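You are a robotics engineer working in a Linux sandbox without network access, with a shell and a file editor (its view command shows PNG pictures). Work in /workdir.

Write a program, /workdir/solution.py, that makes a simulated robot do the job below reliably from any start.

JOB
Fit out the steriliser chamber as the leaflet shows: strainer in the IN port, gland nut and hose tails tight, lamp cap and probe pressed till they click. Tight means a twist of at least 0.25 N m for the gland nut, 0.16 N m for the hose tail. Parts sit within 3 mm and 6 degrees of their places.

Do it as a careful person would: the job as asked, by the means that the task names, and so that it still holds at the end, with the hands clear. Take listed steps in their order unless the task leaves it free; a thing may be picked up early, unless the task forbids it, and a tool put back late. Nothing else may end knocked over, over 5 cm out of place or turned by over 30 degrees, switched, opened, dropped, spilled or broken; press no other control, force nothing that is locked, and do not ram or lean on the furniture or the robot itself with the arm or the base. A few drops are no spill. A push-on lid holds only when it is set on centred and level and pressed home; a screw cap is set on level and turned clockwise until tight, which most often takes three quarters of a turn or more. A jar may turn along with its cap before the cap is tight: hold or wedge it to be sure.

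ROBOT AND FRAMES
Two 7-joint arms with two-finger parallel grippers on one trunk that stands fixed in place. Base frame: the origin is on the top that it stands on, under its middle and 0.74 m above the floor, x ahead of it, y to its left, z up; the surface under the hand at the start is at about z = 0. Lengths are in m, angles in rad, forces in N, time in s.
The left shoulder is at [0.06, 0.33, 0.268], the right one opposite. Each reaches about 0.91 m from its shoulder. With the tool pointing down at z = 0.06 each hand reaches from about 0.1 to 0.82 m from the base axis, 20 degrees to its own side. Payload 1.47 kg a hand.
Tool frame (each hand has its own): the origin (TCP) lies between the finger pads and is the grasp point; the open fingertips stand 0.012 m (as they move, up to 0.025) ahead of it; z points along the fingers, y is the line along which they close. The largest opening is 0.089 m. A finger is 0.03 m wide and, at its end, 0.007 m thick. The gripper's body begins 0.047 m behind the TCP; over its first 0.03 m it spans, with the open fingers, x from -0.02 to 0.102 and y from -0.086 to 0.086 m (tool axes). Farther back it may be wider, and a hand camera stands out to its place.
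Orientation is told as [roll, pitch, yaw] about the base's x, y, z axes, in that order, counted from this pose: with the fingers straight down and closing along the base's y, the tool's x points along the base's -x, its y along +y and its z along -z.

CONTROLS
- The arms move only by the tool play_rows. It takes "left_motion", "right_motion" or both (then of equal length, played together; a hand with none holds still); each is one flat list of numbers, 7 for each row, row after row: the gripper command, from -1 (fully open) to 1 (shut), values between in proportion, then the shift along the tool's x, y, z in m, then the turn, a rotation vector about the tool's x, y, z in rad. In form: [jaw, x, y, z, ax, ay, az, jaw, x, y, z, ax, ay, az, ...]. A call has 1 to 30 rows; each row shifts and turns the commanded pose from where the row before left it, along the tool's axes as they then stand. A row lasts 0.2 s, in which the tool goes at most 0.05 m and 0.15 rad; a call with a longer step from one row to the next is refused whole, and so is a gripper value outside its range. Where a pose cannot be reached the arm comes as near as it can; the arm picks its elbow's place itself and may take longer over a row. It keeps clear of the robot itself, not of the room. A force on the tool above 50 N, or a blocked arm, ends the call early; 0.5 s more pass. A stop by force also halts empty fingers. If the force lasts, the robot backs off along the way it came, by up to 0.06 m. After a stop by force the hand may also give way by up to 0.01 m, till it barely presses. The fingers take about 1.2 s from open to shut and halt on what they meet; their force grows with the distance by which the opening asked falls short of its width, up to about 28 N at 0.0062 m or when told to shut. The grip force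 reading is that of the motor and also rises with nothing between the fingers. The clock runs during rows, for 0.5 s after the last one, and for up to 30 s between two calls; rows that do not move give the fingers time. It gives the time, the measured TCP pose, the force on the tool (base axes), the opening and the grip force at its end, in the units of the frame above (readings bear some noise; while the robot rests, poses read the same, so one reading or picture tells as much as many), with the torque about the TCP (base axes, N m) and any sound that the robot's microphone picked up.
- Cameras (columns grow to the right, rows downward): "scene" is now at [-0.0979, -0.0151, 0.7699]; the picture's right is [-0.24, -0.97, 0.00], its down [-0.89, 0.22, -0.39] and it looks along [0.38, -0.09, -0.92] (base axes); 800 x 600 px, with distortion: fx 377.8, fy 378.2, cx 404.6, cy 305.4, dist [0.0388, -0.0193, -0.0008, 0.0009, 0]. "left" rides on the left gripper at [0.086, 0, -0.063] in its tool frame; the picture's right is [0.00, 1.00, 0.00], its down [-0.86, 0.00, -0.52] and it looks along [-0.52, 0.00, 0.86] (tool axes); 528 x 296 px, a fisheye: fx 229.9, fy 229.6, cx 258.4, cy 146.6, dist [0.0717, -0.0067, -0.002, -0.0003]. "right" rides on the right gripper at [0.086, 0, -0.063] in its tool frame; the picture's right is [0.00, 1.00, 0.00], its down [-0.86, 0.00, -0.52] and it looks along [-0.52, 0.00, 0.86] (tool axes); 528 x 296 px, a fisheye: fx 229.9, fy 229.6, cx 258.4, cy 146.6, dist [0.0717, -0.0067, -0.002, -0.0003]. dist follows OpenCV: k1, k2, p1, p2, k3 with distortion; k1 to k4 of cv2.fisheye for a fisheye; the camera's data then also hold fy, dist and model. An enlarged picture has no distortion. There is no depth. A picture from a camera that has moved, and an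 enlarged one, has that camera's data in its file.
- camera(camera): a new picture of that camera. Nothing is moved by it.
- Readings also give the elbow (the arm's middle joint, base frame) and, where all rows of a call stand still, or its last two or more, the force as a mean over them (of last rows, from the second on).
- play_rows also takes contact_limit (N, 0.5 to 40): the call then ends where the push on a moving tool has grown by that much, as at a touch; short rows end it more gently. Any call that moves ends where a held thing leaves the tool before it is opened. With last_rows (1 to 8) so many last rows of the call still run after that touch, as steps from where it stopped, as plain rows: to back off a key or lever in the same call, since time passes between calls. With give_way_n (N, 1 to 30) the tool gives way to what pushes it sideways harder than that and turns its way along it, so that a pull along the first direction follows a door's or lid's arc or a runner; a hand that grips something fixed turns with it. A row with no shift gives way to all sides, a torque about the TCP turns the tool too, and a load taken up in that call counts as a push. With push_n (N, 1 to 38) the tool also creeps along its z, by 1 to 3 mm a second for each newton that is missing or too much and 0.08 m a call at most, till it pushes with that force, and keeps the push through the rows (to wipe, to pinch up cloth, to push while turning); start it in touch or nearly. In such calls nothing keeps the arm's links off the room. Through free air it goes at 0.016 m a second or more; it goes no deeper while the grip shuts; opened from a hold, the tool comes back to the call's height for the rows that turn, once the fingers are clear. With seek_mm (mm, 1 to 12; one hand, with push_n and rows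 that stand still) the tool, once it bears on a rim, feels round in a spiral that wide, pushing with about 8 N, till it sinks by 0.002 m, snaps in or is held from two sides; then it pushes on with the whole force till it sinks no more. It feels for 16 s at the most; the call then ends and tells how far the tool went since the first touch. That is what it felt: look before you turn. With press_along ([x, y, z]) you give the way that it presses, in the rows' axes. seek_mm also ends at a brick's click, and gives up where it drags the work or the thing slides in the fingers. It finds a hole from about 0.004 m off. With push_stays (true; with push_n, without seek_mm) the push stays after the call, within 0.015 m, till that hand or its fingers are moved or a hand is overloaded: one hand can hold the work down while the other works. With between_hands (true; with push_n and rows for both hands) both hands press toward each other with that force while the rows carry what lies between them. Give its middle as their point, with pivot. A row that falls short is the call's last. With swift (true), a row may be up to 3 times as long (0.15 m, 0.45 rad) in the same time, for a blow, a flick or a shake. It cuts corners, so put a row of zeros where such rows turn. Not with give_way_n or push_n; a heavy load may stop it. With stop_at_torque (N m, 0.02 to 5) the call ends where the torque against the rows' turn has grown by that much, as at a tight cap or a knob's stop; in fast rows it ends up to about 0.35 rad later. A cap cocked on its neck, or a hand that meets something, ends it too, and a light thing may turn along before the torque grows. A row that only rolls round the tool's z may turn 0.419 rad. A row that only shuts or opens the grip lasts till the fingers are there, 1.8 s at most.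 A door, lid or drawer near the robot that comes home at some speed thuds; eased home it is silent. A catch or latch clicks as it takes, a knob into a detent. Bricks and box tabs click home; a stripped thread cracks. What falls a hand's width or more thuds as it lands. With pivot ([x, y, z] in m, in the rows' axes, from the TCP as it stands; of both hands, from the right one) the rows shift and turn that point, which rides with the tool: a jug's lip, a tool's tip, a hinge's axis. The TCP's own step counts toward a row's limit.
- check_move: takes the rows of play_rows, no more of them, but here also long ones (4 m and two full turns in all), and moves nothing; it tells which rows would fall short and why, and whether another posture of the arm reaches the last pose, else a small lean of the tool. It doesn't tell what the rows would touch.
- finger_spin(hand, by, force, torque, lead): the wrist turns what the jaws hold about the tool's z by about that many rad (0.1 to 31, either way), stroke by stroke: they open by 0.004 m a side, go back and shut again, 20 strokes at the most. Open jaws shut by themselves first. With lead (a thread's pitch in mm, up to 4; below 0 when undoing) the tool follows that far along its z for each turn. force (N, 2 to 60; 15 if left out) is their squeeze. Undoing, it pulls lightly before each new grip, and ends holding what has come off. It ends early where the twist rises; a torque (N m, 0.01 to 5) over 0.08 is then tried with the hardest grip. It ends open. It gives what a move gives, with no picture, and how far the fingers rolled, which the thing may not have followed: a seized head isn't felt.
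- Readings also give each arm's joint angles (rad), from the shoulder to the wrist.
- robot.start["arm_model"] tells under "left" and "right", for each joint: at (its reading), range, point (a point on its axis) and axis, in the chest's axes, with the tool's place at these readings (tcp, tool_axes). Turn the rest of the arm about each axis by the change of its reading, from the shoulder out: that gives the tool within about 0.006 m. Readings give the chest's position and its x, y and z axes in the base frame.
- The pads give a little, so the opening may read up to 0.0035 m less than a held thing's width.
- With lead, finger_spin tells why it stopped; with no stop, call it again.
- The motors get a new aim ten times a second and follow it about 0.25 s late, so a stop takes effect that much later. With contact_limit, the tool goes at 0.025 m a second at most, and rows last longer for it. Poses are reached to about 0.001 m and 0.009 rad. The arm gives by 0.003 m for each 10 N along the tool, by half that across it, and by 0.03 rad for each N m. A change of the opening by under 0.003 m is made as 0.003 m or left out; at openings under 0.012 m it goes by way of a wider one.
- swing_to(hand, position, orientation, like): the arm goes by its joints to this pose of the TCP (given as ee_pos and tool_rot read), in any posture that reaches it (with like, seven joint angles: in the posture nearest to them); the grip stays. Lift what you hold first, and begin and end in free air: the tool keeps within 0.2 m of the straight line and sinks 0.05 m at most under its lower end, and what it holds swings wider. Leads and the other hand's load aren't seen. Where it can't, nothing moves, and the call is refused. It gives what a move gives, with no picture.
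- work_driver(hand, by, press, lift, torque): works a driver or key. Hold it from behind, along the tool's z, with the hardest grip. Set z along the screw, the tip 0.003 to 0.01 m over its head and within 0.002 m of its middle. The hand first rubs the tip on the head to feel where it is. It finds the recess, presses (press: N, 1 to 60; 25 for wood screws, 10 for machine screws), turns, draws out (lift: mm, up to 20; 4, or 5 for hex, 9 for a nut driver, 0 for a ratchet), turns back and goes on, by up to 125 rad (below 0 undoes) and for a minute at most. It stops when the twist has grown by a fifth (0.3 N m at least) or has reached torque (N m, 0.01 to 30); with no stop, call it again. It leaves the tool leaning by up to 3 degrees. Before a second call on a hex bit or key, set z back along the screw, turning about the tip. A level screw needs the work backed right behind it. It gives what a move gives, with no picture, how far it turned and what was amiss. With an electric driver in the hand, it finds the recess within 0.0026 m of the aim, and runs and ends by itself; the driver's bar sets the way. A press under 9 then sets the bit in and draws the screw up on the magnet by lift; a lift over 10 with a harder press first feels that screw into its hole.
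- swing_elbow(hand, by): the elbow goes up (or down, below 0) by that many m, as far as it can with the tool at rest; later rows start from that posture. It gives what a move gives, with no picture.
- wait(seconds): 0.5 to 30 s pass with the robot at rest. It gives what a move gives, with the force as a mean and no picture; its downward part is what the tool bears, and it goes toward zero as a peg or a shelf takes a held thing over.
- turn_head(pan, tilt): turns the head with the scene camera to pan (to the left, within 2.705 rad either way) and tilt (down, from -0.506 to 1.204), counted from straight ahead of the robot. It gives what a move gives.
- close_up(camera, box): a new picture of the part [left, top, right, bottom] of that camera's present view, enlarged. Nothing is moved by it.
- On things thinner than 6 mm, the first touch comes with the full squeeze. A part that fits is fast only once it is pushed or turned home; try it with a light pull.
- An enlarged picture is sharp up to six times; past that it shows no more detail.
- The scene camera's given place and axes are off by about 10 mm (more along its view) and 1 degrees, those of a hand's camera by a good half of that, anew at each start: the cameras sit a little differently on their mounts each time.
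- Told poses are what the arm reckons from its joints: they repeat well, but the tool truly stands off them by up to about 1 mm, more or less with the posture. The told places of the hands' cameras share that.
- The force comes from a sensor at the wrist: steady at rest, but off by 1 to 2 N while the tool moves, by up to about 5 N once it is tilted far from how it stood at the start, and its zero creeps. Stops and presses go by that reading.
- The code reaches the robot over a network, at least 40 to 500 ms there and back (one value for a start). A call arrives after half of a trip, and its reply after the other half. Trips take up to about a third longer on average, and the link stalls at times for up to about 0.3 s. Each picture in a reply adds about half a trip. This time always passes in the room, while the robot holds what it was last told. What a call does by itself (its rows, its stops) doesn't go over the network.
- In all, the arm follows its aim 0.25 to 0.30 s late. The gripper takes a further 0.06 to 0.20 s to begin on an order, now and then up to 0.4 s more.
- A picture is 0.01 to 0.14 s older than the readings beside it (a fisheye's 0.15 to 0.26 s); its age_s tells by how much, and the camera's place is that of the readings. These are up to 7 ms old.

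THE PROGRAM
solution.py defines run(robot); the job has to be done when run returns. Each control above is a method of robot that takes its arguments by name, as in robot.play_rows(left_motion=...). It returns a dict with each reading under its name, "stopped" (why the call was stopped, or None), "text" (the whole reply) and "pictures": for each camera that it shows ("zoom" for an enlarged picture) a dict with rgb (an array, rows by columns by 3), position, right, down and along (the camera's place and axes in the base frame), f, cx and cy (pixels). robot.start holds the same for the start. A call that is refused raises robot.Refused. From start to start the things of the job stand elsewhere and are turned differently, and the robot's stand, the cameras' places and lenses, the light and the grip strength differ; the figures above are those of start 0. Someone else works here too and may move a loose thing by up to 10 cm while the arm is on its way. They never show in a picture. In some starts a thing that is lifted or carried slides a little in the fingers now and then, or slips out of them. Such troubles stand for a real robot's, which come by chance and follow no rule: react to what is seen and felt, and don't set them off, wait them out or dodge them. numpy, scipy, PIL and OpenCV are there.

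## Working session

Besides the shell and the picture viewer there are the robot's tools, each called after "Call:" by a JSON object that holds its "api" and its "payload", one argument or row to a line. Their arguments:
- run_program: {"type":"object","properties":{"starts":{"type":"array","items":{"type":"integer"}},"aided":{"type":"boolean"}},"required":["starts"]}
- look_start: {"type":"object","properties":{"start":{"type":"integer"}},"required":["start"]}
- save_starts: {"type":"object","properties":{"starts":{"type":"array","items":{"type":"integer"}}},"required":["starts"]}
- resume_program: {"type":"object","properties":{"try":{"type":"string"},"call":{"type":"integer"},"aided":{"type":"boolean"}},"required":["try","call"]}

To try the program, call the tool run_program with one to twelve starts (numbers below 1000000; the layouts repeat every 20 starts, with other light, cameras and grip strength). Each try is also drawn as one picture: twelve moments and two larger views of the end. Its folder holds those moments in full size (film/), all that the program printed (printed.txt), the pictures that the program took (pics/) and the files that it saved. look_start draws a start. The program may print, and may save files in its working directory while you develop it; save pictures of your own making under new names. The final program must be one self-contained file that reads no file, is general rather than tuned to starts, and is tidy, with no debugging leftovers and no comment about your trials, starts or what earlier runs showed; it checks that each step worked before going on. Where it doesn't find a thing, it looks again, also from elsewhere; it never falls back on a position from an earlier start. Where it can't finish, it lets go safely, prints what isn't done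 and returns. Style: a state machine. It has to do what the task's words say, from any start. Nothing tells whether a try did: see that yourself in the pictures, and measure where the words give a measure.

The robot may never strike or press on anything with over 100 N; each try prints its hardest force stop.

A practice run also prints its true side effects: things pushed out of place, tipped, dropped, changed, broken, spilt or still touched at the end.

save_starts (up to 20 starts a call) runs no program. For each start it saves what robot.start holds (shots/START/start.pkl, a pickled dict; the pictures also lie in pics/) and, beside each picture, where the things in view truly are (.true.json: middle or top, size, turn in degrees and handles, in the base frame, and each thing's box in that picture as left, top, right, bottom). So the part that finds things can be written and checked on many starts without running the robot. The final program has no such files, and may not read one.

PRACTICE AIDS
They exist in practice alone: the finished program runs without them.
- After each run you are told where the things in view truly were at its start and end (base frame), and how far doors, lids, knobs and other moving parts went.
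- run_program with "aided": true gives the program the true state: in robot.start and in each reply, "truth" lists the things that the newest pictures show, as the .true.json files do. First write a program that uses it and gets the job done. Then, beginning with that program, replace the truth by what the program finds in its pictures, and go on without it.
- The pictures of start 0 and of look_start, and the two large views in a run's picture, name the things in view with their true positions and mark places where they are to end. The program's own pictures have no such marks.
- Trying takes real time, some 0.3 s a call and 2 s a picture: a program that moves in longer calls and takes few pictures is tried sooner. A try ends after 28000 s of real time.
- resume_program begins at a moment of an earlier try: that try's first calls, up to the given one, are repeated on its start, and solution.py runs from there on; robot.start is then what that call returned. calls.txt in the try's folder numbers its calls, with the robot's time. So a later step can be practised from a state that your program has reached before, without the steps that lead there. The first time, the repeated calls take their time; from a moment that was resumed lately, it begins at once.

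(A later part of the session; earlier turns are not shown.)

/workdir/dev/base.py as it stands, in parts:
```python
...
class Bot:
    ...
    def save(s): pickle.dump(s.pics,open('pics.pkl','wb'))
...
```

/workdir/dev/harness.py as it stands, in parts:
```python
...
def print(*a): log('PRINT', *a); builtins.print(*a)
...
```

View /tmp/str.png

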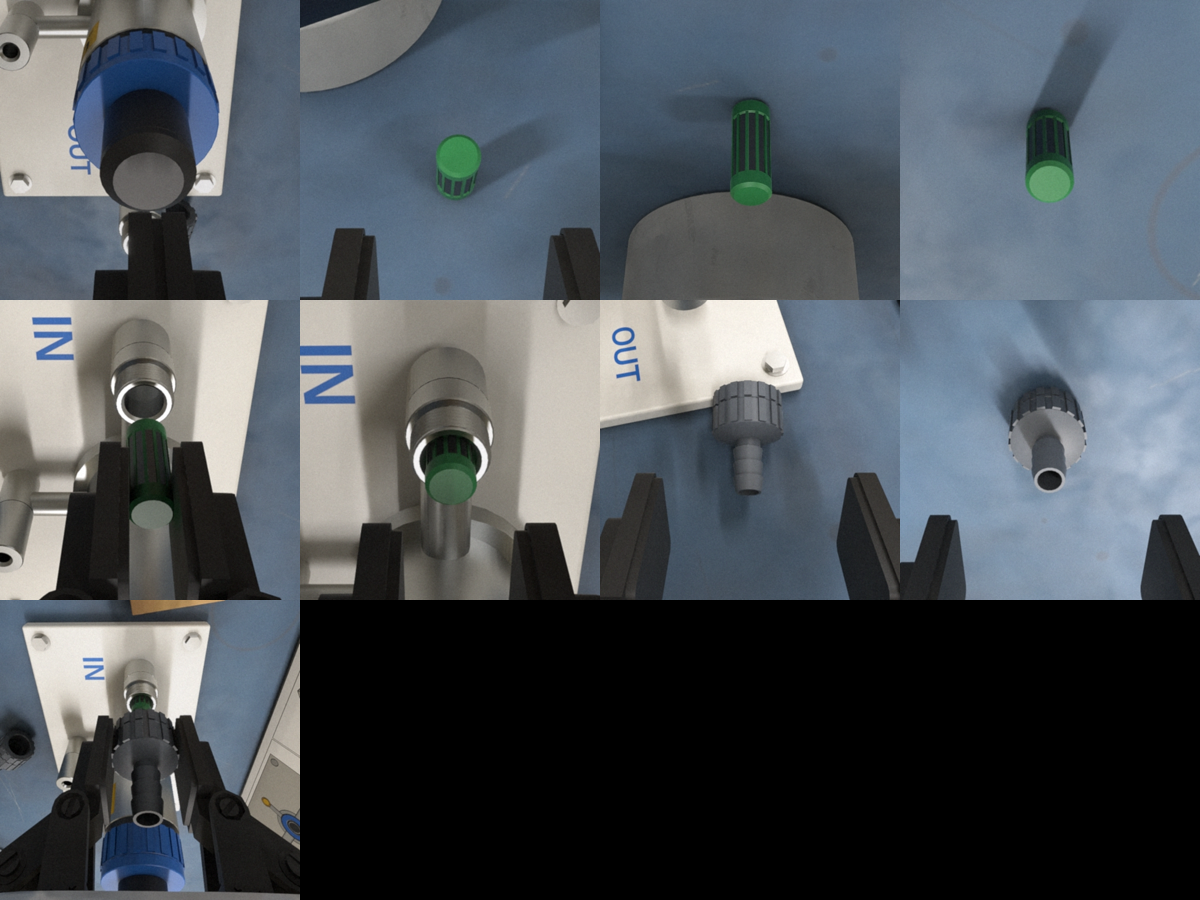

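Call:
{"api": "run_program", "payload": {
  "starts": [5608,2004,31005,42007,53009,64012,75013,86014,97019,208008,319010,420006]
}}

```text
start 5608: the program ran to its end; ended at 1139 s after 570 calls; force stops 0; side effects: none; picture: runs/051_start5608/film.png
truly, at the start (base frame, m): quartz sleeve middle [0.36, 0.262, 0.056], turned -83.0 degrees; sleeve seal middle [0.169, -0.3, 0.004], turned 54.0 degrees; purple lamp middle [0.367, 0.208, 0.065], turned -83.0 degrees; inlet strainer middle [0.221, -0.093, 0.016], turned 134.0 degrees; gland nut middle [0.117, -0.209, 0.011], turned -179.0 degrees; lamp cap middle [0.379, -0.461, 0.016], turned 150.0 degrees; hose tail middle [0.434, -0.31, 0.016], turned -58.0 degrees; hose tail middle [0.344, -0.573, 0.016], turned 80.0 degrees; temperature probe middle [0.239, 0.08, 0.01], turned 111.0 degrees; lamp block middle [0.369, 0.188, 0.014], turned -83.0 degrees; leaflet middle [0.618, -0.114, 0.133], turned -89.0 degrees
truly, at the end (base frame, m): quartz sleeve middle [0.37, -0.119, 0.068], turned -167.0 degrees; sleeve seal middle [0.37, -0.12, 0.109], turned 33.0 degrees; purple lamp middle [0.37, -0.119, 0.081], turned -98.0 degrees; inlet strainer middle [0.37, -0.04, 0.05], turned 165.0 degrees; gland nut middle [0.37, -0.12, 0.108], turned 96.0 degrees; lamp cap middle [0.37, -0.12, 0.134], turned 150.0 degrees; hose tail middle [0.37, -0.04, 0.071], turned -74.0 degrees; hose tail middle [0.37, -0.2, 0.105], turned -67.0 degrees; temperature probe middle [0.312, -0.12, 0.058], turned 120.0 degrees
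TAKE: the left hand stopped in row 5 (left hand): the held thing left the tool; the commanded pose is now the measured one
The gland nut bears a twist of 0.41 N m.
The hose tail bears a twist of 0.48 N m.
The hose tail bears a twist of 0.23 N m.
The chamber is fitted out.

start 2004: the program ran to its end; ended at 1060 s after 542 calls; force stops 0; side effects: none; picture: runs/051_start2004/film.png
truly, at the start (base frame, m): quartz sleeve middle [0.36, 0.215, 0.056], turned -90.0 degrees; sleeve seal middle [0.244, -0.139, 0.004], turned -137.0 degrees; purple lamp middle [0.36, 0.16, 0.065], turned -90.0 degrees; inlet strainer middle [0.281, 0.196, 0.016], turned 111.0 degrees; gland nut middle [0.263, -0.339, 0.011], turned -161.0 degrees; lamp cap middle [0.189, -0.394, 0.016], turned -172.0 degrees; hose tail middle [0.411, -0.368, 0.016], turned 131.0 degrees; hose tail middle [0.44, -0.077, 0.016], turned 77.0 degrees; temperature probe middle [0.191, 0.074, 0.01], turned 149.0 degrees; leaflet middle [0.595, -0.043, 0.133], turned -93.0 degrees; lamp block middle [0.36, 0.14, 0.014], turned -90.0 degrees
truly, at the end (base frame, m): quartz sleeve middle [0.37, -0.121, 0.068], turned -75.0 degrees; sleeve seal middle [0.37, -0.12, 0.109], turned -105.0 degrees; purple lamp middle [0.369, -0.121, 0.081], turned -75.0 degrees; inlet strainer middle [0.37, -0.041, 0.05], turned -162.0 degrees; gland nut middle [0.37, -0.12, 0.108], turned -149.0 degrees; lamp cap middle [0.37, -0.12, 0.134], turned -156.0 degrees; hose tail middle [0.37, -0.04, 0.071], turned -99.0 degrees; hose tail middle [0.37, -0.2, 0.105], turned 38.0 degrees; temperature probe middle [0.312, -0.12, 0.057], turned -179.0 degrees
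The gland nut bears a twist of 0.49 N m.
The hose tail bears a twist of 0.23 N m.
The hose tail bears a twist of 0.23 N m.
The chamber is fitted out.

start 31005: the program ran to its end; ended at 909 s after 516 calls; force stops 0; side effects: none; picture: runs/051_start31005/film.png
truly, at the start (base frame, m): quartz sleeve middle [0.194, 0.188, 0.056], turned -55.0 degrees; sleeve seal middle [0.334, -0.496, 0.004], turned 28.0 degrees; purple lamp middle [0.225, 0.143, 0.065], turned -55.0 degrees; inlet strainer middle [0.166, -0.022, 0.016], turned 2.0 degrees; gland nut middle [0.332, -0.324, 0.011], turned -142.0 degrees; lamp cap middle [0.172, -0.518, 0.016], turned -30.0 degrees; hose tail middle [0.181, -0.452, 0.016], turned 56.0 degrees; hose tail middle [0.212, -0.332, 0.016], turned -39.0 degrees; temperature probe middle [0.354, 0.036, 0.01], turned -104.0 degrees; lamp block middle [0.237, 0.127, 0.014], turned -55.0 degrees; leaflet middle [0.555, -0.24, 0.133], turned -93.0 degrees; thread tape middle [0.57, 0.28, 0.008], turned -90.0 degrees
truly, at the end (base frame, m): quartz sleeve middle [0.32, -0.17, 0.068], turned 6.0 degrees; sleeve seal middle [0.32, -0.17, 0.109], turned 67.0 degrees; purple lamp middle [0.319, -0.169, 0.081], turned -53.0 degrees; inlet strainer middle [0.32, -0.089, 0.05], turned -15.0 degrees; gland nut middle [0.32, -0.17, 0.108], turned -96.0 degrees; lamp cap middle [0.32, -0.17, 0.134], turned 31.0 degrees; hose tail middle [0.32, -0.09, 0.071], turned 24.0 degrees; hose tail middle [0.32, -0.25, 0.105], turned 125.0 degrees; temperature probe middle [0.262, -0.17, 0.057], turned 150.0 degrees; parts box middle [0.58, -0.63, 0.058], turned -96.0 degrees
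The gland nut bears a twist of 0.48 N m.
The hose tail bears a twist of 0.23 N m.
The hose tail bears a twist of 0.28 N m.
The chamber is fitted out.

start 42007: the program ran to its end; ended at 1013 s after 534 calls; force stops 1, the hardest at 50 N; side effects: none; picture: runs/051_start42007/film.png
truly, at the start (base frame, m): quartz sleeve middle [0.213, 0.226, 0.056], turned -114.0 degrees; sleeve seal middle [0.172, -0.288, 0.004], turned -62.0 degrees; purple lamp middle [0.191, 0.176, 0.065], turned -114.0 degrees; inlet strainer middle [0.383, 0.079, 0.016], turned 64.0 degrees; gland nut middle [0.321, -0.513, 0.011], turned 24.0 degrees; lamp cap middle [0.118, -0.43, 0.016], turned 34.0 degrees; hose tail middle [0.271, -0.257, 0.016], turned -173.0 degrees; hose tail middle [0.163, -0.16, 0.016], turned -85.0 degrees; temperature probe middle [0.338, 0.264, 0.01], turned -82.0 degrees; leaflet middle [0.531, -0.084, 0.133], turned -98.0 degrees; lamp block middle [0.183, 0.157, 0.014], turned -114.0 degrees; parts box middle [0.58, -0.53, 0.058], turned -96.0 degrees; thread tape middle [0.57, 0.38, 0.008], turned -90.0 degrees
truly, at the end (base frame, m): quartz sleeve middle [0.319, -0.07, 0.068], turned -99.0 degrees; sleeve seal middle [0.32, -0.07, 0.109], turned -40.0 degrees; purple lamp middle [0.319, -0.07, 0.081], turned -69.0 degrees; inlet strainer middle [0.32, 0.01, 0.05], turned 61.0 degrees; gland nut middle [0.32, -0.07, 0.108], turned 15.0 degrees; lamp cap middle [0.32, -0.07, 0.134], turned 65.0 degrees; hose tail middle [0.32, 0.01, 0.071], turned -107.0 degrees; hose tail middle [0.32, -0.15, 0.105], turned -94.0 degrees; temperature probe middle [0.262, -0.07, 0.057], turned 176.0 degrees; parts box middle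 [0.58, -0.53, 0.058], turned -96.0 degrees
The gland nut bears a twist of 0.54 N m.
The hose tail bears a twist of 0.25 N m.
The hose tail bears a twist of 0.23 N m.
The chamber is fitted out.

start 53009: the program ran to its end; ended at 1080 s after 544 calls; force stops 0; side effects: none; picture: runs/051_start53009/film.png
truly, at the start (base frame, m): quartz sleeve middle [0.289, 0.122, 0.056], turned -73.0 degrees; sleeve seal middle [0.513, -0.497, 0.004], turned -111.0 degrees; purple lamp middle [0.306, 0.069, 0.065], turned -73.0 degrees; inlet strainer middle [0.483, 0.014, 0.016], turned 44.0 degrees; gland nut middle [0.408, -0.318, 0.011], turned -38.0 degrees; lamp cap middle [0.347, -0.601, 0.016], turned -106.0 degrees; hose tail middle [0.162, -0.211, 0.016], turned 111.0 degrees; hose tail middle [0.246, -0.327, 0.016], turned 135.0 degrees; temperature probe middle [0.26, -0.121, 0.01], turned 43.0 degrees; lamp block middle [0.311, 0.05, 0.014], turned -73.0 degrees; leaflet middle [0.615, -0.189, 0.133], turned -87.0 degrees; thread tape middle [0.62, 0.28, 0.008], turned -90.0 degrees
truly, at the end (base frame, m): quartz sleeve middle [0.37, -0.171, 0.068], turned -133.0 degrees; sleeve seal middle [0.37, -0.17, 0.109], turned -20.0 degrees; purple lamp middle [0.37, -0.171, 0.081], turned -73.0 degrees; inlet strainer middle [0.37, -0.09, 0.05], turned 75.0 degrees; gland nut middle [0.37, -0.17, 0.108], turned 7.0 degrees; lamp cap middle [0.37, -0.17, 0.134], turned -96.0 degrees; hose tail middle [0.37, -0.25, 0.105], turned -91.0 degrees; hose tail middle [0.37, -0.09, 0.071], turned -90.0 degrees; temperature probe middle [0.312, -0.17, 0.057], turned -177.0 degrees
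The gland nut bears a twist of 0.42 N m.
The hose tail bears a twist of 0.24 N m.
The hose tail bears a twist of 0.23 N m.
The chamber is fitted out.

start 64012: the program ran to its end; ended at 955 s after 519 calls; force stops 0; side effects: none; picture: runs/051_start64012/film.png
truly, at the start (base frame, m): quartz sleeve middle [0.382, 0.191, 0.056], turned -122.0 degrees; sleeve seal middle [0.202, -0.309, 0.004], turned -149.0 degrees; purple lamp middle [0.353, 0.144, 0.065], turned -122.0 degrees; inlet strainer middle [0.51, 0.077, 0.016], turned 27.0 degrees; gland nut middle [0.435, -0.292, 0.011], turned -110.0 degrees; lamp cap middle [0.329, -0.249, 0.016], turned 43.0 degrees; hose tail middle [0.354, -0.582, 0.016], turned -159.0 degrees; hose tail middle [0.136, -0.458, 0.016], turned -156.0 degrees; temperature probe middle [0.162, -0.16, 0.01], turned 158.0 degrees; leaflet middle [0.614, -0.184, 0.133], turned -90.0 degrees; parts box middle [0.63, -0.58, 0.058], turned -96.0 degrees; lamp block middle [0.342, 0.127, 0.014], turned -122.0 degrees; thread tape middle [0.62, 0.33, 0.008], turned -90.0 degrees
truly, at the end (base frame, m): quartz sleeve middle [0.37, -0.121, 0.068], turned -120.0 degrees; sleeve seal middle [0.37, -0.12, 0.109], turned -150.0 degrees; purple lamp middle [0.37, -0.12, 0.081], turned 179.0 degrees; inlet strainer middle [0.37, -0.04, 0.05], turned 27.0 degrees; gland nut middle [0.37, -0.12, 0.108], turned -104.0 degrees; lamp cap middle [0.37, -0.12, 0.134], turned 73.0 degrees; hose tail middle [0.37, -0.2, 0.105], turned 141.0 degrees; hose tail middle [0.37, -0.04, 0.071], turned 168.0 degrees; temperature probe middle [0.312, -0.12, 0.057], turned -180.0 degrees
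The gland nut bears a twist of 0.38 N m.
The hose tail bears a twist of 0.23 N m.
The hose tail bears a twist of 0.23 N m.
The chamber is fitted out.

start 75013: the program ran to its end; ended at 1072 s after 571 calls; force stops 0; side effects: none; picture: runs/051_start75013/film.png
truly, at the start (base frame, m): quartz sleeve middle [0.268, 0.218, 0.056], turned -94.0 degrees; sleeve seal middle [0.52, -0.35, 0.004], turned 60.0 degrees; purple lamp middle [0.263, 0.163, 0.065], turned -94.0 degrees; inlet strainer middle [0.471, -0.082, 0.016], turned -105.0 degrees; gland nut middle [0.285, -0.411, 0.011], turned 58.0 degrees; lamp cap middle [0.308, -0.338, 0.016], turned -117.0 degrees; hose tail middle [0.206, -0.052, 0.016], turned 49.0 degrees; hose tail middle [0.433, -0.21, 0.016], turned 62.0 degrees; temperature probe middle [0.56, 0.239, 0.01], turned 164.0 degrees; leaflet middle [0.594, -0.08, 0.133], turned -89.0 degrees; lamp block middle [0.262, 0.143, 0.014], turned -94.0 degrees
truly, at the end (base frame, m): quartz sleeve middle [0.37, -0.07, 0.068], turned -93.0 degrees; sleeve seal middle [0.37, -0.07, 0.109], turned 147.0 degrees; purple lamp middle [0.37, -0.071, 0.081], turned -93.0 degrees; inlet strainer middle [0.37, 0.011, 0.05], turned -120.0 degrees; gland nut middle [0.37, -0.07, 0.108], turned 148.0 degrees; lamp cap middle [0.37, -0.07, 0.134], turned -101.0 degrees; hose tail middle [0.37, -0.15, 0.105], turned -35.0 degrees; hose tail middle [0.37, 0.01, 0.071], turned -128.0 degrees; temperature probe middle [0.312, -0.07, 0.057], turned -180.0 degrees
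The gland nut bears a twist of 0.40 N m.
The hose tail bears a twist of 0.27 N m.
The hose tail bears a twist of 0.23 N m.
The chamber is fitted out.

start 86014: the program ran to its end; ended at 1234 s after 561 calls; force stops 0; side effects: none; picture: runs/051_start86014/film.png
truly, at the start (base frame, m): quartz sleeve middle [0.342, 0.267, 0.056], turned -81.0 degrees; sleeve seal middle [0.206, -0.312, 0.004], turned 164.0 degrees; purple lamp middle [0.351, 0.213, 0.065], turned -81.0 degrees; inlet strainer middle [0.163, 0.21, 0.016], turned 50.0 degrees; gland nut middle [0.156, -0.106, 0.011], turned -87.0 degrees; lamp cap middle [0.375, -0.338, 0.016], turned 154.0 degrees; hose tail middle [0.146, 0.048, 0.016], turned 123.0 degrees; hose tail middle [0.396, -0.098, 0.016], turned -59.0 degrees; temperature probe middle [0.267, 0.102, 0.01], turned 134.0 degrees; lamp block middle [0.355, 0.193, 0.014], turned -81.0 degrees; leaflet middle [0.545, -0.069, 0.133], turned -91.0 degrees; thread tape middle [0.57, 0.38, 0.008], turned -90.0 degrees
truly, at the end (base frame, m): quartz sleeve middle [0.32, -0.071, 0.068], turned -93.0 degrees; sleeve seal middle [0.32, -0.071, 0.109], turned 177.0 degrees; purple lamp middle [0.32, -0.07, 0.081], turned -140.0 degrees; inlet strainer middle [0.32, 0.01, 0.05], turned 76.0 degrees; gland nut middle [0.32, -0.07, 0.108], turned -57.0 degrees; lamp cap middle [0.32, -0.07, 0.134], turned 169.0 degrees; hose tail middle [0.32, -0.15, 0.105], turned 121.0 degrees; hose tail middle [0.32, 0.01, 0.071], turned -68.0 degrees; temperature probe middle [0.262, -0.07, 0.058], turned 168.0 degrees; parts box middle [0.58, -0.53, 0.058], turned -96.0 degrees
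The gland nut bears a twist of 0.46 N m.
The hose tail bears a twist of 0.23 N m.
The hose tail bears a twist of 0.23 N m.
The chamber is fitted out.

start 97019: the program ran to its end; ended at 1280 s after 649 calls; force stops 0; side effects: none; picture: runs/051_start97019/film.png
truly, at the start (base frame, m): quartz sleeve middle [0.343, 0.123, 0.056], turned -103.0 degrees; sleeve seal middle [0.227, -0.046, 0.004], turned 10.0 degrees; purple lamp middle [0.331, 0.069, 0.065], turned -103.0 degrees; inlet strainer middle [0.252, -0.111, 0.016], turned -89.0 degrees; gland nut middle [0.186, -0.535, 0.011], turned -7.0 degrees; lamp cap middle [0.317, -0.476, 0.016], turned -132.0 degrees; hose tail middle [0.151, -0.119, 0.016], turned 14.0 degrees; hose tail middle [0.266, -0.19, 0.016], turned 150.0 degrees; temperature probe middle [0.438, -0.182, 0.009], turned 14.0 degrees; leaflet middle [0.607, -0.265, 0.133], turned -88.0 degrees; lamp block middle [0.326, 0.049, 0.014], turned -103.0 degrees; parts box middle [0.63, -0.63, 0.058], turned -96.0 degrees
truly, at the end (base frame, m): quartz sleeve middle [0.37, -0.171, 0.068], turned -133.0 degrees; sleeve seal middle [0.37, -0.17, 0.109], turned 17.0 degrees; purple lamp middle [0.369, -0.171, 0.081], turned -147.0 degrees; inlet strainer middle [0.369, -0.09, 0.05], turned -59.0 degrees; gland nut middle [0.37, -0.17, 0.108], turned 53.0 degrees; lamp cap middle [0.37, -0.17, 0.134], turned -117.0 degrees; hose tail middle [0.37, -0.25, 0.105], turned 136.0 degrees; hose tail middle [0.37, -0.09, 0.071], turned 128.0 degrees; temperature probe middle [0.312, -0.17, 0.057], turned 126.0 degrees
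The gland nut bears a twist of 0.39 N m.
TAKE: the hose tail is not where it was
The hose tail bears a twist of 0.23 N m.
TAKE: the hose tail is not where it was
The hose tail bears a twist of 0.28 N m.
The chamber is fitted out.

start 208008: the program ran to its end; ended at 1118 s after 547 calls; force stops 0; side effects: none; picture: runs/051_start208008/film.png
truly, at the start (base frame, m): quartz sleeve middle [0.36, 0.262, 0.056], turned -83.0 degrees; sleeve seal middle [0.169, -0.3, 0.004], turned 54.0 degrees; purple lamp middle [0.367, 0.208, 0.065], turned -83.0 degrees; inlet strainer middle [0.221, -0.093, 0.016], turned 134.0 degrees; gland nut middle [0.117, -0.209, 0.011], turned -179.0 degrees; lamp cap middle [0.379, -0.461, 0.016], turned 150.0 degrees; hose tail middle [0.434, -0.31, 0.016], turned -58.0 degrees; hose tail middle [0.344, -0.573, 0.016], turned 80.0 degrees; temperature probe middle [0.239, 0.08, 0.01], turned 111.0 degrees; lamp block middle [0.369, 0.188, 0.014], turned -83.0 degrees; leaflet middle [0.618, -0.114, 0.133], turned -89.0 degrees; thread tape middle [0.62, 0.33, 0.008], turned -90.0 degrees; pipe tee middle [0.658, 0.424, 0.013], turned -60.0 degrees
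truly, at the end (base frame, m): quartz sleeve middle [0.37, -0.12, 0.068], turned -82.0 degrees; purple lamp middle [0.369, -0.12, 0.081], turned -69.0 degrees; inlet strainer middle [0.37, -0.04, 0.05], turned 105.0 degrees; gland nut middle [0.37, -0.12, 0.108], turned 151.0 degrees; lamp cap middle [0.37, -0.12, 0.134], turned -150.0 degrees; hose tail middle [0.37, -0.04, 0.071], turned -102.0 degrees; hose tail middle [0.37, -0.2, 0.105], turned -98.0 degrees; temperature probe middle [0.312, -0.12, 0.057], turned 120.0 degrees
The gland nut bears a twist of 0.38 N m.
The hose tail bears a twist of 0.28 N m.
The hose tail bears a twist of 0.24 N m.
The chamber is fitted out.

start 319010: the program ran to its end; ended at 1167 s after 557 calls; force stops 1, the hardest at 50 N; side effects: none; picture: runs/051_start319010/film.png
truly, at the start (base frame, m): quartz sleeve middle [0.349, 0.443, 0.056], turned -108.0 degrees; sleeve seal middle [0.442, 0.124, 0.004], turned -141.0 degrees; purple lamp middle [0.333, 0.391, 0.065], turned -108.0 degrees; inlet strainer middle [0.512, 0.267, 0.016], turned -73.0 degrees; gland nut middle [0.121, -0.194, 0.011], turned 34.0 degrees; lamp cap middle [0.242, -0.328, 0.016], turned -47.0 degrees; hose tail middle [0.137, -0.083, 0.016], turned -68.0 degrees; hose tail middle [0.28, -0.08, 0.016], turned -39.0 degrees; temperature probe middle [0.19, 0.101, 0.01], turned -30.0 degrees; lamp block middle [0.326, 0.372, 0.014], turned -108.0 degrees; leaflet middle [0.59, -0.019, 0.133], turned -89.0 degrees; thread tape middle [0.62, 0.53, 0.008], turned -90.0 degrees; pipe tee middle [0.658, 0.625, 0.013], turned -60.0 degrees
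truly, at the end (base frame, m): quartz sleeve middle [0.37, 0.08, 0.068], turned -129.0 degrees; sleeve seal middle [0.37, 0.08, 0.109], turned -129.0 degrees; purple lamp middle [0.37, 0.079, 0.081], turned -123.0 degrees; inlet strainer middle [0.37, 0.16, 0.05], turned -58.0 degrees; gland nut middle [0.37, 0.08, 0.108], turned 32.0 degrees; lamp cap middle [0.37, 0.08, 0.134], turned -106.0 degrees; hose tail middle [0.37, 0.0, 0.105], turned 85.0 degrees; hose tail middle [0.37, 0.16, 0.071], turned -85.0 degrees; temperature probe middle [0.312, 0.08, 0.057], turned 167.0 degrees; lamp block middle [0.326, 0.372, 0.014], turned -108.0 degrees
The gland nut bears a twist of 0.39 N m.
The hose tail bears a twist of 0.23 N m.
The hose tail bears a twist of 0.23 N m.
The chamber is fitted out.

start 420006: the program ran to its end; ended at 1392 s after 691 calls; force stops 1, the hardest at 50 N; side effects: none; picture: runs/051_start420006/film.png
truly, at the start (base frame, m): quartz sleeve middle [0.354, 0.326, 0.056], turned -99.0 degrees; sleeve seal middle [0.225, -0.236, 0.004], turned 173.0 degrees; purple lamp middle [0.345, 0.272, 0.065], turned -99.0 degrees; inlet strainer middle [0.32, 0.394, 0.016], turned 119.0 degrees; gland nut middle [0.241, -0.32, 0.011], turned -165.0 degrees; lamp cap middle [0.151, -0.384, 0.016], turned -144.0 degrees; hose tail middle [0.048, -0.139, 0.016], turned 27.0 degrees; hose tail middle [0.406, -0.202, 0.016], turned -78.0 degrees; temperature probe middle [0.21, 0.166, 0.01], turned 114.0 degrees; leaflet middle [0.557, -0.077, 0.133], turned -87.0 degrees; lamp block middle [0.342, 0.252, 0.014], turned -99.0 degrees
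truly, at the end (base frame, m): quartz sleeve middle [0.32, -0.019, 0.068], turned -148.0 degrees; sleeve seal middle [0.32, -0.02, 0.109], turned -178.0 degrees; purple lamp middle [0.32, -0.019, 0.081], turned -128.0 degrees; inlet strainer middle [0.32, 0.059, 0.05], turned 13.0 degrees; gland nut middle [0.32, -0.02, 0.108], turned -167.0 degrees; lamp cap middle [0.32, -0.02, 0.134], turned -158.0 degrees; hose tail middle [0.32, -0.1, 0.105], turned -154.0 degrees; hose tail middle [0.32, 0.06, 0.071], turned -68.0 degrees; temperature probe middle [0.262, -0.02, 0.057], turned 72.0 degrees
TAKE: the right hand stopped in row 7 (right hand): the held thing left the tool; the commanded pose is now the measured one
The gland nut bears a twist of 0.37 N m.
The hose tail bears a twist of 0.23 N m.
TAKE: the left hand stopped in row 7 (left hand): the held thing left the tool; the commanded pose is now the measured one
The hose tail bears a twist of 0.27 N m.
The chamber is fitted out.
```

```bash
cd /workdir; grep -n "PRINT\|50 N\|force on the tool passed\|above 50" runs/044_start38/log.txt | cut -c1-420 | head; grep -h "stopped" runs/044_start38/log.txt | grep -v "TOUCH\|torque grew" | cut -c1-400; for s in 42007 319010 420006 2004; do python3 - <<EOF
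L=[l.split() for l in open('runs/051_start$s/calls.txt') if l[0].isdigit()]
out=[];prev=0
for n,t,_,c in L:
    t=float(t); out.append((int(n),c[0]+c[-1],round(t-prev,1))); prev=t
print('$s',' '.join({'wt':'W','ce':'C','cp':'PIC','so':'S'}.get(o[1],str(o[2])) for o in out[-42:]))
EOF
done
python3 - <<'EOF'
from PIL import Image
import glob
fs=[f for f in sorted(glob.glob('runs/051_start208008/pics/*_zoom.png')) if 85<int(f.split('/')[-1][:3])<215][:8]
W=Image.new('RGB',(1200,600))
for i,f in enumerate(fs):
    im=Image.open(f).convert('RGB'); im.thumbnail((300,300)); W.paste(im,((i%4)*300,(i//4)*300))
W.save('/tmp/seal.png')
EOF
```

```text
189:PRINT SCREW: row 1 steps farther than a row can; nothing moved
450:PRINT TAKE: no free way for the left arm
455:PRINT FIND_PARTS: no free way for the left arm
598:  # 508 971.0 play_ l (1, [0.8, 1.0, 2.5], [0.0, 0.0, 0.0])  p [261.7, 29.4, 103.9] [-0.005, -0.003, 0.002] F [0.0, 0.5, 2.3] T [0.12, 0.12, 0.01] w 0.0 22.4 left joints allow a turn about the tool's z of: [0.873, -5.934] | heard: snap | stops so far: 1, the hardest at 50 N | stopped in row 1 (left hand): the force on the tool passed its limit at 50 N (the readings are from after the stop); the commanded pose is 
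599:  # 509 972.0 play_ l (2, [-0.8, -0.3, -22.2], [-0.0, 0.0, 0.0])  p [262.8, 29.2, 126.6] [-0.005, -0.003, 0.004] F [0.6, -0.6, -0.1] T [0.09, 0.1, 0.01] w 0.0 22.4 left joints allow a turn about the tool's z of: [0.873, -5.934] | stops so far: 1, the hardest at 50 N
602:  # 510 972.8 play_ l (1, [0.0, 0.0, -7.9], [0.0, 0.0, 0.0])  p [263.3, 28.5, 133.9] [-0.005, -0.002, 0.004] F [0.5, -0.6, 0.1] T [0.09, 0.09, 0.02] w 0.0 22.7 left joints allow a turn about the tool's z of: [0.873, -5.934] | stops so far: 1, the hardest at 50 N
607:  # 513 975.7 play_ l (1, [0.0, 0.0, 0.0], [0.0, 0.0, 0.0])  p [263.3, 28.3, 134.1] [-0.005, -0.003, 0.004] F [0.6, -0.7, 0.1] T [0.1, 0.1, 0.0] w 0.0082 0.1 left joints allow a turn about the tool's z of: [0.873, -5.934] | stops so far: 1, the hardest at 50 N
608:  # 514 978.9 play_ l (13, [0.0, 0.0, -60.0], [0.0, 0.0, 0.0]) {'contact_limit': 10} p [262.7, 28.6, 194.5] [-0.005, -0.003, 0.004] F [0.6, -0.5, 0.1] T [0.07, 0.1, 0.01] w 0.0082 0.1 left joints allow a turn about the tool's z of: [1.047, -5.934] | stops so far: 1, the hardest at 50 N
609:  # 515 981.0 swing l   p [427.8, 342.9, 256.1] [0.0, 0.003, 2.102] F [0.6, -0.4, -0.1] T [0.06, 0.09, 0.01] w 0.0082 0.0 stops so far: 1, the hardest at 50 N
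610:  # 516 983.2 swing l   p [238.7, 641.8, 317.9] [0.002, 0.0, -2.094] F [0.2, -0.9, 0.3] T [0.12, 0.04, 0.01] w 0.0082 0.0 stops so far: 1, the hardest at 50 N
  # 491 951.7 play_ l (2, [0.0, 0.0, 0.0], [0.0, 0.0, 0.0]) {'push_n': 8, 'seek_mm': 4, 'press_along': [0.5527332791567152, -0.00023894116092751115, 0.8333581853079661]} p [244.9, 18.7, 82.5] [0.007, -0.618, 0.522] F [0.3, -1.0, 0.3] T [0.04, 0.1, 0.08] w 0.0187 21.4 left joints allow a turn about the tool's z of: [2.269, -3.665] | the left tool went since the first touch: [-0.0008, 0.0002, -0.012
  # 508 971.0 play_ l (1, [0.8, 1.0, 2.5], [0.0, 0.0, 0.0])  p [261.7, 29.4, 103.9] [-0.005, -0.003, 0.002] F [0.0, 0.5, 2.3] T [0.12, 0.12, 0.01] w 0.0 22.4 left joints allow a turn about the tool's z of: [0.873, -5.934] | heard: snap | stops so far: 1, the hardest at 50 N | stopped in row 1 (left hand): the force on the tool passed its limit at 50 N (the readings are from after the stop); the co
42007 1.6 S W PIC 1.1 5.6 1.4 2.1 S S W PIC 1.6 W PIC 1.3 2.8 1.3 1.1 1.6 W PIC 1.6 S C 1.1 0.8 3.6 0.9 0.8 0.8 0.9 0.8 1.2 1.2 0.8 W PIC 1.4 3.3 S S
319010 W PIC 1.7 5.9 1.7 2.3 S S W PIC 1.7 2.8 1.7 1.3 1.7 W PIC 2.4 C 1.7 S 1.1 3.3 1.1 1.1 1.1 1.1 1.1 1.1 1.1 1.1 1.1 1.1 1.5 1.5 1.1 W PIC 2.1 3.5 S S
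420006 S S 1.5 S S W PIC 2.4 5.8 1.8 2.2 S S W PIC 1.6 2.3 3.9 1.5 1.8 1.8 W PIC 2.5 S S 1.0 2.7 1.0 1.0 1.0 1.0 1.0 1.3 1.3 1.1 W PIC 1.9 3.4 S S
2004 5.8 1.5 2.2 S C 1.6 W PIC 1.5 2.8 1.6 1.3 1.8 W PIC 2.0 C 1.5 S 0.9 3.2 0.9 1.0 1.0 0.9 1.0 0.9 1.0 0.9 1.0 0.9 0.9 1.0 1.5 1.0 W PIC S W PIC S S
```

View /tmp/seal.png

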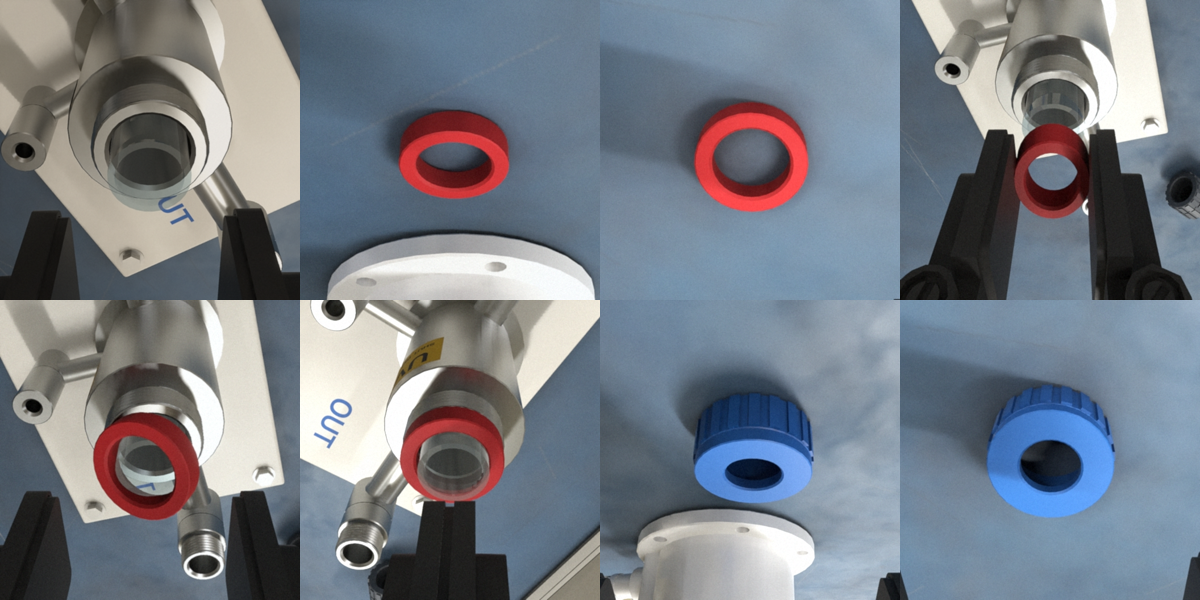

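Call:
{"api": "run_program", "payload": {
  "starts": [500100,510201,520302,530403,540511,550615,560716,570817,580918]
}}

```text
start 500100: the program ran to its end; ended at 1188 s after 593 calls; force stops 0; side effects: none; picture: runs/052_start500100/film.png
truly, at the start (base frame, m): quartz sleeve middle [0.315, 0.235, 0.056], turned -81.0 degrees; sleeve seal middle [0.164, 0.012, 0.004], turned -90.0 degrees; purple lamp middle [0.324, 0.18, 0.065], turned -81.0 degrees; inlet strainer middle [0.093, 0.019, 0.016], turned 146.0 degrees; gland nut middle [0.183, -0.458, 0.011], turned 147.0 degrees; lamp cap middle [0.29, -0.334, 0.016], turned 112.0 degrees; hose tail middle [0.334, -0.213, 0.016], turned -102.0 degrees; hose tail middle [0.192, -0.082, 0.016], turned -137.0 degrees; temperature probe middle [0.417, 0.341, 0.01], turned 9.0 degrees; lamp block middle [0.327, 0.16, 0.014], turned -81.0 degrees; leaflet middle [0.536, -0.012, 0.133], turned -90.0 degrees
truly, at the end (base frame, m): quartz sleeve middle [0.32, -0.07, 0.068], turned -156.0 degrees; sleeve seal middle [0.32, -0.07, 0.109], turned -96.0 degrees; purple lamp middle [0.321, -0.07, 0.081], turned -112.0 degrees; inlet strainer middle [0.32, 0.01, 0.05], turned 166.0 degrees; gland nut middle [0.32, -0.07, 0.108], turned 160.0 degrees; lamp cap middle [0.32, -0.07, 0.134], turned 127.0 degrees; hose tail middle [0.32, 0.01, 0.071], turned 30.0 degrees; hose tail middle [0.32, -0.15, 0.105], turned 99.0 degrees; temperature probe middle [0.262, -0.07, 0.057], turned 151.0 degrees; parts box middle [0.58, -0.53, 0.058], turned -96.0 degrees
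The gland nut bears a twist of 0.52 N m.
TAKE: the hose tail is not where it was
The hose tail bears a twist of 0.23 N m.
The hose tail bears a twist of 0.25 N m.
The chamber is fitted out.

start 510201: the program ran to its end; ended at 1154 s after 552 calls; force stops 0; side effects: none; picture: runs/052_start510201/film.png
truly, at the start (base frame, m): quartz sleeve middle [0.375, 0.306, 0.056], turned -107.0 degrees; sleeve seal middle [0.199, -0.053, 0.004], turned -15.0 degrees; purple lamp middle [0.359, 0.254, 0.065], turned -107.0 degrees; inlet strainer middle [0.216, 0.127, 0.016], turned 122.0 degrees; gland nut middle [0.38, -0.275, 0.011], turned -50.0 degrees; lamp cap middle [0.442, -0.189, 0.016], turned 148.0 degrees; hose tail middle [0.079, -0.086, 0.016], turned -119.0 degrees; hose tail middle [0.315, -0.36, 0.016], turned -166.0 degrees; temperature probe middle [0.218, 0.01, 0.01], turned 10.0 degrees; leaflet middle [0.598, 0.039, 0.133], turned -87.0 degrees; lamp block middle [0.353, 0.235, 0.014], turned -107.0 degrees
truly, at the end (base frame, m): quartz sleeve middle [0.369, -0.019, 0.068], turned -180.0 degrees; sleeve seal middle [0.37, -0.02, 0.109], turned 30.0 degrees; purple lamp middle [0.369, -0.019, 0.081], turned -107.0 degrees; inlet strainer middle [0.37, 0.06, 0.05], turned 64.0 degrees; gland nut middle [0.37, -0.02, 0.108], turned -48.0 degrees; lamp cap middle [0.37, -0.02, 0.134], turned -167.0 degrees; hose tail middle [0.37, 0.06, 0.071], turned -108.0 degrees; hose tail middle [0.37, -0.1, 0.105], turned 84.0 degrees; temperature probe middle [0.312, -0.02, 0.057], turned -180.0 degrees
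The gland nut bears a twist of 0.39 N m.
The hose tail bears a twist of 0.27 N m.
The hose tail bears a twist of 0.26 N m.
The chamber is fitted out.

start 520302: the program ran to its end; ended at 1637 s after 712 calls; force stops 0; side effects: none; picture: runs/052_start520302/film.png
truly, at the start (base frame, m): quartz sleeve middle [0.299, 0.241, 0.056], turned -113.0 degrees; sleeve seal middle [0.092, -0.051, 0.004], turned -86.0 degrees; purple lamp middle [0.277, 0.19, 0.065], turned -113.0 degrees; inlet strainer middle [0.173, 0.113, 0.016], turned -166.0 degrees; gland nut middle [0.261, -0.225, 0.011], turned -98.0 degrees; lamp cap middle [0.168, -0.143, 0.016], turned 165.0 degrees; hose tail middle [0.03, -0.093, 0.016], turned -32.0 degrees; hose tail middle [0.292, -0.332, 0.016], turned -22.0 degrees; temperature probe middle [0.12, 0.121, 0.01], turned -81.0 degrees; leaflet middle [0.469, 0.029, 0.133], turned -87.0 degrees; lamp block middle [0.27, 0.172, 0.014], turned -113.0 degrees; thread tape middle [0.52, 0.38, 0.008], turned -90.0 degrees
truly, at the end (base frame, m): quartz sleeve middle [0.269, -0.07, 0.068], turned -112.0 degrees; sleeve seal middle [0.27, -0.07, 0.109], turned -82.0 degrees; purple lamp middle [0.269, -0.07, 0.081], turned -97.0 degrees; inlet strainer middle [0.27, 0.01, 0.05], turned 166.0 degrees; gland nut middle [0.27, -0.07, 0.108], turned -75.0 degrees; lamp cap middle [0.27, -0.07, 0.134], turned -15.0 degrees; hose tail middle [-0.061, -0.064, 0.014], turned 126.0 degrees; hose tail middle [0.27, 0.01, 0.071], turned -111.0 degrees; temperature probe middle [0.12, 0.121, 0.01], turned -81.0 degrees; parts box middle [0.53, -0.53, 0.058], turned -96.0 degrees
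The gland nut bears a twist of 0.45 N m.
The hose tail bears a twist of 0.23 N m.
TAKE: the hose tail is not where it was
FIND_PARTS: the hose tail is not to be found
FIND_PARTS: the hose tail is not to be found
TAKE: no free way for the right arm
FIND_PARTS: the hose tail is not to be found
FIND_PARTS: the hose tail is not to be found
Not done: hose tail tight on OUT; probe clicked in

start 530403: the program ran to its end; ended at 1008 s after 545 calls; force stops 0; side effects: none; picture: runs/052_start530403/film.png
truly, at the start (base frame, m): quartz sleeve middle [0.417, 0.253, 0.056], turned -115.0 degrees; sleeve seal middle [0.468, 0.026, 0.004], turned 119.0 degrees; purple lamp middle [0.394, 0.203, 0.065], turned -115.0 degrees; inlet strainer middle [0.471, -0.057, 0.016], turned -139.0 degrees; gland nut middle [0.249, -0.166, 0.011], turned -81.0 degrees; lamp cap middle [0.32, -0.424, 0.016], turned 112.0 degrees; hose tail middle [0.305, -0.249, 0.016], turned -58.0 degrees; hose tail middle [0.402, -0.324, 0.016], turned -119.0 degrees; temperature probe middle [0.153, 0.035, 0.01], turned -173.0 degrees; lamp block middle [0.386, 0.185, 0.014], turned -115.0 degrees; leaflet middle [0.614, -0.088, 0.133], turned -87.0 degrees
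truly, at the end (base frame, m): quartz sleeve middle [0.37, -0.071, 0.068], turned -129.0 degrees; sleeve seal middle [0.37, -0.07, 0.109], turned 81.0 degrees; purple lamp middle [0.369, -0.07, 0.081], turned -114.0 degrees; inlet strainer middle [0.37, 0.01, 0.05], turned -138.0 degrees; gland nut middle [0.37, -0.07, 0.108], turned -51.0 degrees; lamp cap middle [0.37, -0.07, 0.134], turned 115.0 degrees; hose tail middle [0.37, 0.01, 0.071], turned -101.0 degrees; hose tail middle [0.37, -0.15, 0.105], turned 113.0 degrees; temperature probe middle [0.312, -0.07, 0.057], turned 149.0 degrees
TAKE: the sleeve seal is not in the hand
The gland nut bears a twist of 0.37 N m.
The hose tail bears a twist of 0.24 N m.
The hose tail bears a twist of 0.27 N m.
The chamber is fitted out.

start 540511: the program ran to its end; ended at 1262 s after 582 calls; force stops 0; side effects: none; picture: runs/052_start540511/film.png
truly, at the start (base frame, m): quartz sleeve middle [0.271, 0.258, 0.056], turned -82.0 degrees; sleeve seal middle [0.15, -0.288, 0.004], turned 170.0 degrees; purple lamp middle [0.279, 0.204, 0.065], turned -82.0 degrees; inlet strainer middle [0.201, 0.021, 0.016], turned 118.0 degrees; gland nut middle [0.398, -0.102, 0.011], turned -74.0 degrees; lamp cap middle [0.392, -0.387, 0.016], turned 35.0 degrees; hose tail middle [0.215, -0.065, 0.016], turned -105.0 degrees; hose tail middle [0.219, -0.182, 0.016], turned -90.0 degrees; temperature probe middle [0.4, 0.099, 0.01], turned -9.0 degrees; lamp block middle [0.281, 0.184, 0.014], turned -82.0 degrees; leaflet middle [0.557, -0.061, 0.133], turned -94.0 degrees; thread tape middle [0.57, 0.33, 0.008], turned -90.0 degrees; pipe tee middle [0.608, 0.424, 0.013], turned -60.0 degrees
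truly, at the end (base frame, m): quartz sleeve middle [0.319, -0.12, 0.068], turned -67.0 degrees; sleeve seal middle [0.32, -0.12, 0.109], turned 143.0 degrees; purple lamp middle [0.319, -0.121, 0.081], turned -68.0 degrees; inlet strainer middle [0.32, -0.04, 0.05], turned 149.0 degrees; gland nut middle [0.32, -0.12, 0.108], turned 163.0 degrees; lamp cap middle [0.32, -0.12, 0.134], turned 46.0 degrees; hose tail middle [0.32, -0.2, 0.105], turned 108.0 degrees; hose tail middle [0.32, -0.04, 0.071], turned -72.0 degrees; temperature probe middle [0.262, -0.12, 0.057], turned 149.0 degrees; parts box middle [0.58, -0.58, 0.058], turned -96.0 degrees
TAKE: the right hand fell short of the sleeve seal
The gland nut bears a twist of 0.46 N m.
The hose tail bears a twist of 0.24 N m.
The hose tail bears a twist of 0.25 N m.
The chamber is fitted out.

start 550615: the program ran to its end; ended at 1073 s after 591 calls; force stops 0; side effects: none; picture: runs/052_start550615/film.png
truly, at the start (base frame, m): quartz sleeve middle [0.422, 0.292, 0.056], turned -101.0 degrees; sleeve seal middle [0.455, -0.017, 0.004], turned 69.0 degrees; purple lamp middle [0.411, 0.238, 0.065], turned -101.0 degrees; inlet strainer middle [0.273, 0.072, 0.016], turned 110.0 degrees; gland nut middle [0.199, -0.316, 0.011], turned -112.0 degrees; lamp cap middle [0.317, -0.166, 0.016], turned 26.0 degrees; hose tail middle [0.418, -0.156, 0.016], turned 44.0 degrees; hose tail middle [0.325, -0.277, 0.016], turned -22.0 degrees; temperature probe middle [0.542, 0.26, 0.01], turned 95.0 degrees; leaflet middle [0.603, -0.079, 0.133], turned -87.0 degrees; lamp block middle [0.407, 0.219, 0.014], turned -101.0 degrees
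truly, at the end (base frame, m): quartz sleeve middle [0.37, -0.02, 0.068], turned -178.0 degrees; sleeve seal middle [0.37, -0.019, 0.109], turned 62.0 degrees; purple lamp middle [0.37, -0.019, 0.081], turned -161.0 degrees; inlet strainer middle [0.37, 0.061, 0.05], turned 112.0 degrees; gland nut middle [0.37, -0.02, 0.108], turned -102.0 degrees; lamp cap middle [0.37, -0.02, 0.134], turned 30.0 degrees; hose tail middle [0.37, -0.1, 0.105], turned -98.0 degrees; hose tail middle [0.37, 0.06, 0.071], turned -75.0 degrees; temperature probe middle [0.312, -0.02, 0.057], turned 178.0 degrees
The gland nut bears a twist of 0.47 N m.
The hose tail bears a twist of 0.55 N m.
The hose tail bears a twist of 0.23 N m.
The chamber is fitted out.

start 560716: the program ran to its end; ended at 1277 s after 667 calls; force stops 0; side effects: none; picture: runs/052_start560716/film.png
truly, at the start (base frame, m): quartz sleeve middle [0.315, 0.351, 0.056], turned -119.0 degrees; sleeve seal middle [0.162, -0.149, 0.004], turned 4.0 degrees; purple lamp middle [0.288, 0.302, 0.065], turned -119.0 degrees; inlet strainer middle [0.452, 0.238, 0.016], turned -50.0 degrees; gland nut middle [0.173, -0.28, 0.011], turned 115.0 degrees; lamp cap middle [0.429, -0.06, 0.016], turned -109.0 degrees; hose tail middle [0.344, -0.078, 0.016], turned -98.0 degrees; hose tail middle [0.277, -0.193, 0.016], turned -179.0 degrees; temperature probe middle [0.236, 0.04, 0.01], turned -57.0 degrees; leaflet middle [0.606, 0.038, 0.133], turned -87.0 degrees; lamp block middle [0.279, 0.285, 0.014], turned -119.0 degrees
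truly, at the end (base frame, m): quartz sleeve middle [0.371, 0.08, 0.068], turned -122.0 degrees; sleeve seal middle [0.371, 0.08, 0.109], turned 29.0 degrees; purple lamp middle [0.37, 0.08, 0.081], turned -104.0 degrees; inlet strainer middle [0.37, 0.16, 0.05], turned -14.0 degrees; gland nut middle [0.37, 0.08, 0.108], turned 131.0 degrees; lamp cap middle [0.37, 0.08, 0.134], turned -79.0 degrees; hose tail middle [0.37, 0.0, 0.105], turned 70.0 degrees; hose tail middle [0.37, 0.16, 0.071], turned -1.0 degrees; temperature probe middle [0.312, 0.08, 0.058], turned -175.0 degrees
TAKE: the gland nut is not where it was
The gland nut bears a twist of 0.40 N m.
The hose tail bears a twist of 0.46 N m.
The hose tail bears a twist of 0.26 N m.
The chamber is fitted out.

start 570817: the program ran to its end; ended at 1451 s after 697 calls; force stops 0; side effects: none; picture: runs/052_start570817/film.png
truly, at the start (base frame, m): quartz sleeve middle [0.319, 0.15, 0.056], turned -67.0 degrees; sleeve seal middle [0.443, -0.49, 0.004], turned -150.0 degrees; purple lamp middle [0.34, 0.099, 0.065], turned -67.0 degrees; inlet strainer middle [0.167, -0.023, 0.016], turned 21.0 degrees; gland nut middle [0.328, -0.379, 0.011], turned 80.0 degrees; lamp cap middle [0.097, -0.219, 0.016], turned 75.0 degrees; hose tail middle [0.165, -0.176, 0.016], turned -105.0 degrees; hose tail middle [0.262, -0.57, 0.016], turned -34.0 degrees; temperature probe middle [0.167, 0.156, 0.01], turned 113.0 degrees; leaflet middle [0.567, -0.108, 0.133], turned -92.0 degrees; lamp block middle [0.348, 0.081, 0.014], turned -67.0 degrees
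truly, at the end (base frame, m): quartz sleeve middle [0.32, -0.171, 0.068], turned -57.0 degrees; sleeve seal middle [0.32, -0.17, 0.109], turned -148.0 degrees; purple lamp middle [0.32, -0.171, 0.081], turned -52.0 degrees; inlet strainer middle [0.32, -0.09, 0.05], turned -105.0 degrees; gland nut middle [0.32, -0.17, 0.108], turned 88.0 degrees; lamp cap middle [0.32, -0.17, 0.134], turned 59.0 degrees; hose tail middle [0.32, -0.09, 0.071], turned -112.0 degrees; hose tail middle [0.32, -0.25, 0.105], turned -66.0 degrees; temperature probe middle [0.262, -0.17, 0.057], turned 148.0 degrees; parts box middle [0.58, -0.63, 0.058], turned -96.0 degrees
The gland nut bears a twist of 0.50 N m.
TAKE: the right hand stopped in row 7 (right hand): the held thing left the tool; the commanded pose is now the measured one
The hose tail bears a twist of 0.29 N m.
TAKE: the right hand stopped in row 6 (right hand): the held thing left the tool; the commanded pose is now the measured one
The hose tail bears a twist of 0.24 N m.
The chamber is fitted out.

start 580918: the program ran to its end; ended at 956 s after 533 calls; force stops 0; side effects: none; picture: runs/052_start580918/film.png
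truly, at the start (base frame, m): quartz sleeve middle [0.316, 0.413, 0.056], turned -82.0 degrees; sleeve seal middle [0.243, 0.196, 0.004], turned -147.0 degrees; purple lamp middle [0.324, 0.358, 0.065], turned -82.0 degrees; inlet strainer middle [0.274, 0.29, 0.016], turned -65.0 degrees; gland nut middle [0.381, -0.169, 0.011], turned -178.0 degrees; lamp cap middle [0.09, -0.112, 0.016], turned 30.0 degrees; hose tail middle [0.159, -0.107, 0.016], turned -23.0 degrees; hose tail middle [0.209, -0.255, 0.016], turned 75.0 degrees; temperature probe middle [0.253, -0.124, 0.01], turned 171.0 degrees; leaflet middle [0.516, 0.134, 0.133], turned -87.0 degrees; lamp block middle [0.326, 0.338, 0.014], turned -82.0 degrees; thread tape middle [0.57, 0.48, 0.008], turned -90.0 degrees
truly, at the end (base frame, m): quartz sleeve middle [0.32, 0.03, 0.068], turned -92.0 degrees; sleeve seal middle [0.32, 0.03, 0.109], turned -152.0 degrees; purple lamp middle [0.32, 0.029, 0.081], turned -96.0 degrees; inlet strainer middle [0.32, 0.11, 0.05], turned -17.0 degrees; gland nut middle [0.32, 0.03, 0.108], turned -134.0 degrees; lamp cap middle [0.32, 0.03, 0.134], turned 30.0 degrees; hose tail middle [0.32, 0.11, 0.071], turned 148.0 degrees; hose tail middle [0.32, -0.05, 0.105], turned 178.0 degrees; temperature probe middle [0.262, 0.03, 0.057], turned -150.0 degrees; lamp block middle [0.326, 0.338, 0.014], turned -82.0 degrees
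The gland nut bears a twist of 0.44 N m.
The hose tail bears a twist of 0.30 N m.
The hose tail bears a twist of 0.24 N m.
The chamber is fitted out.
```

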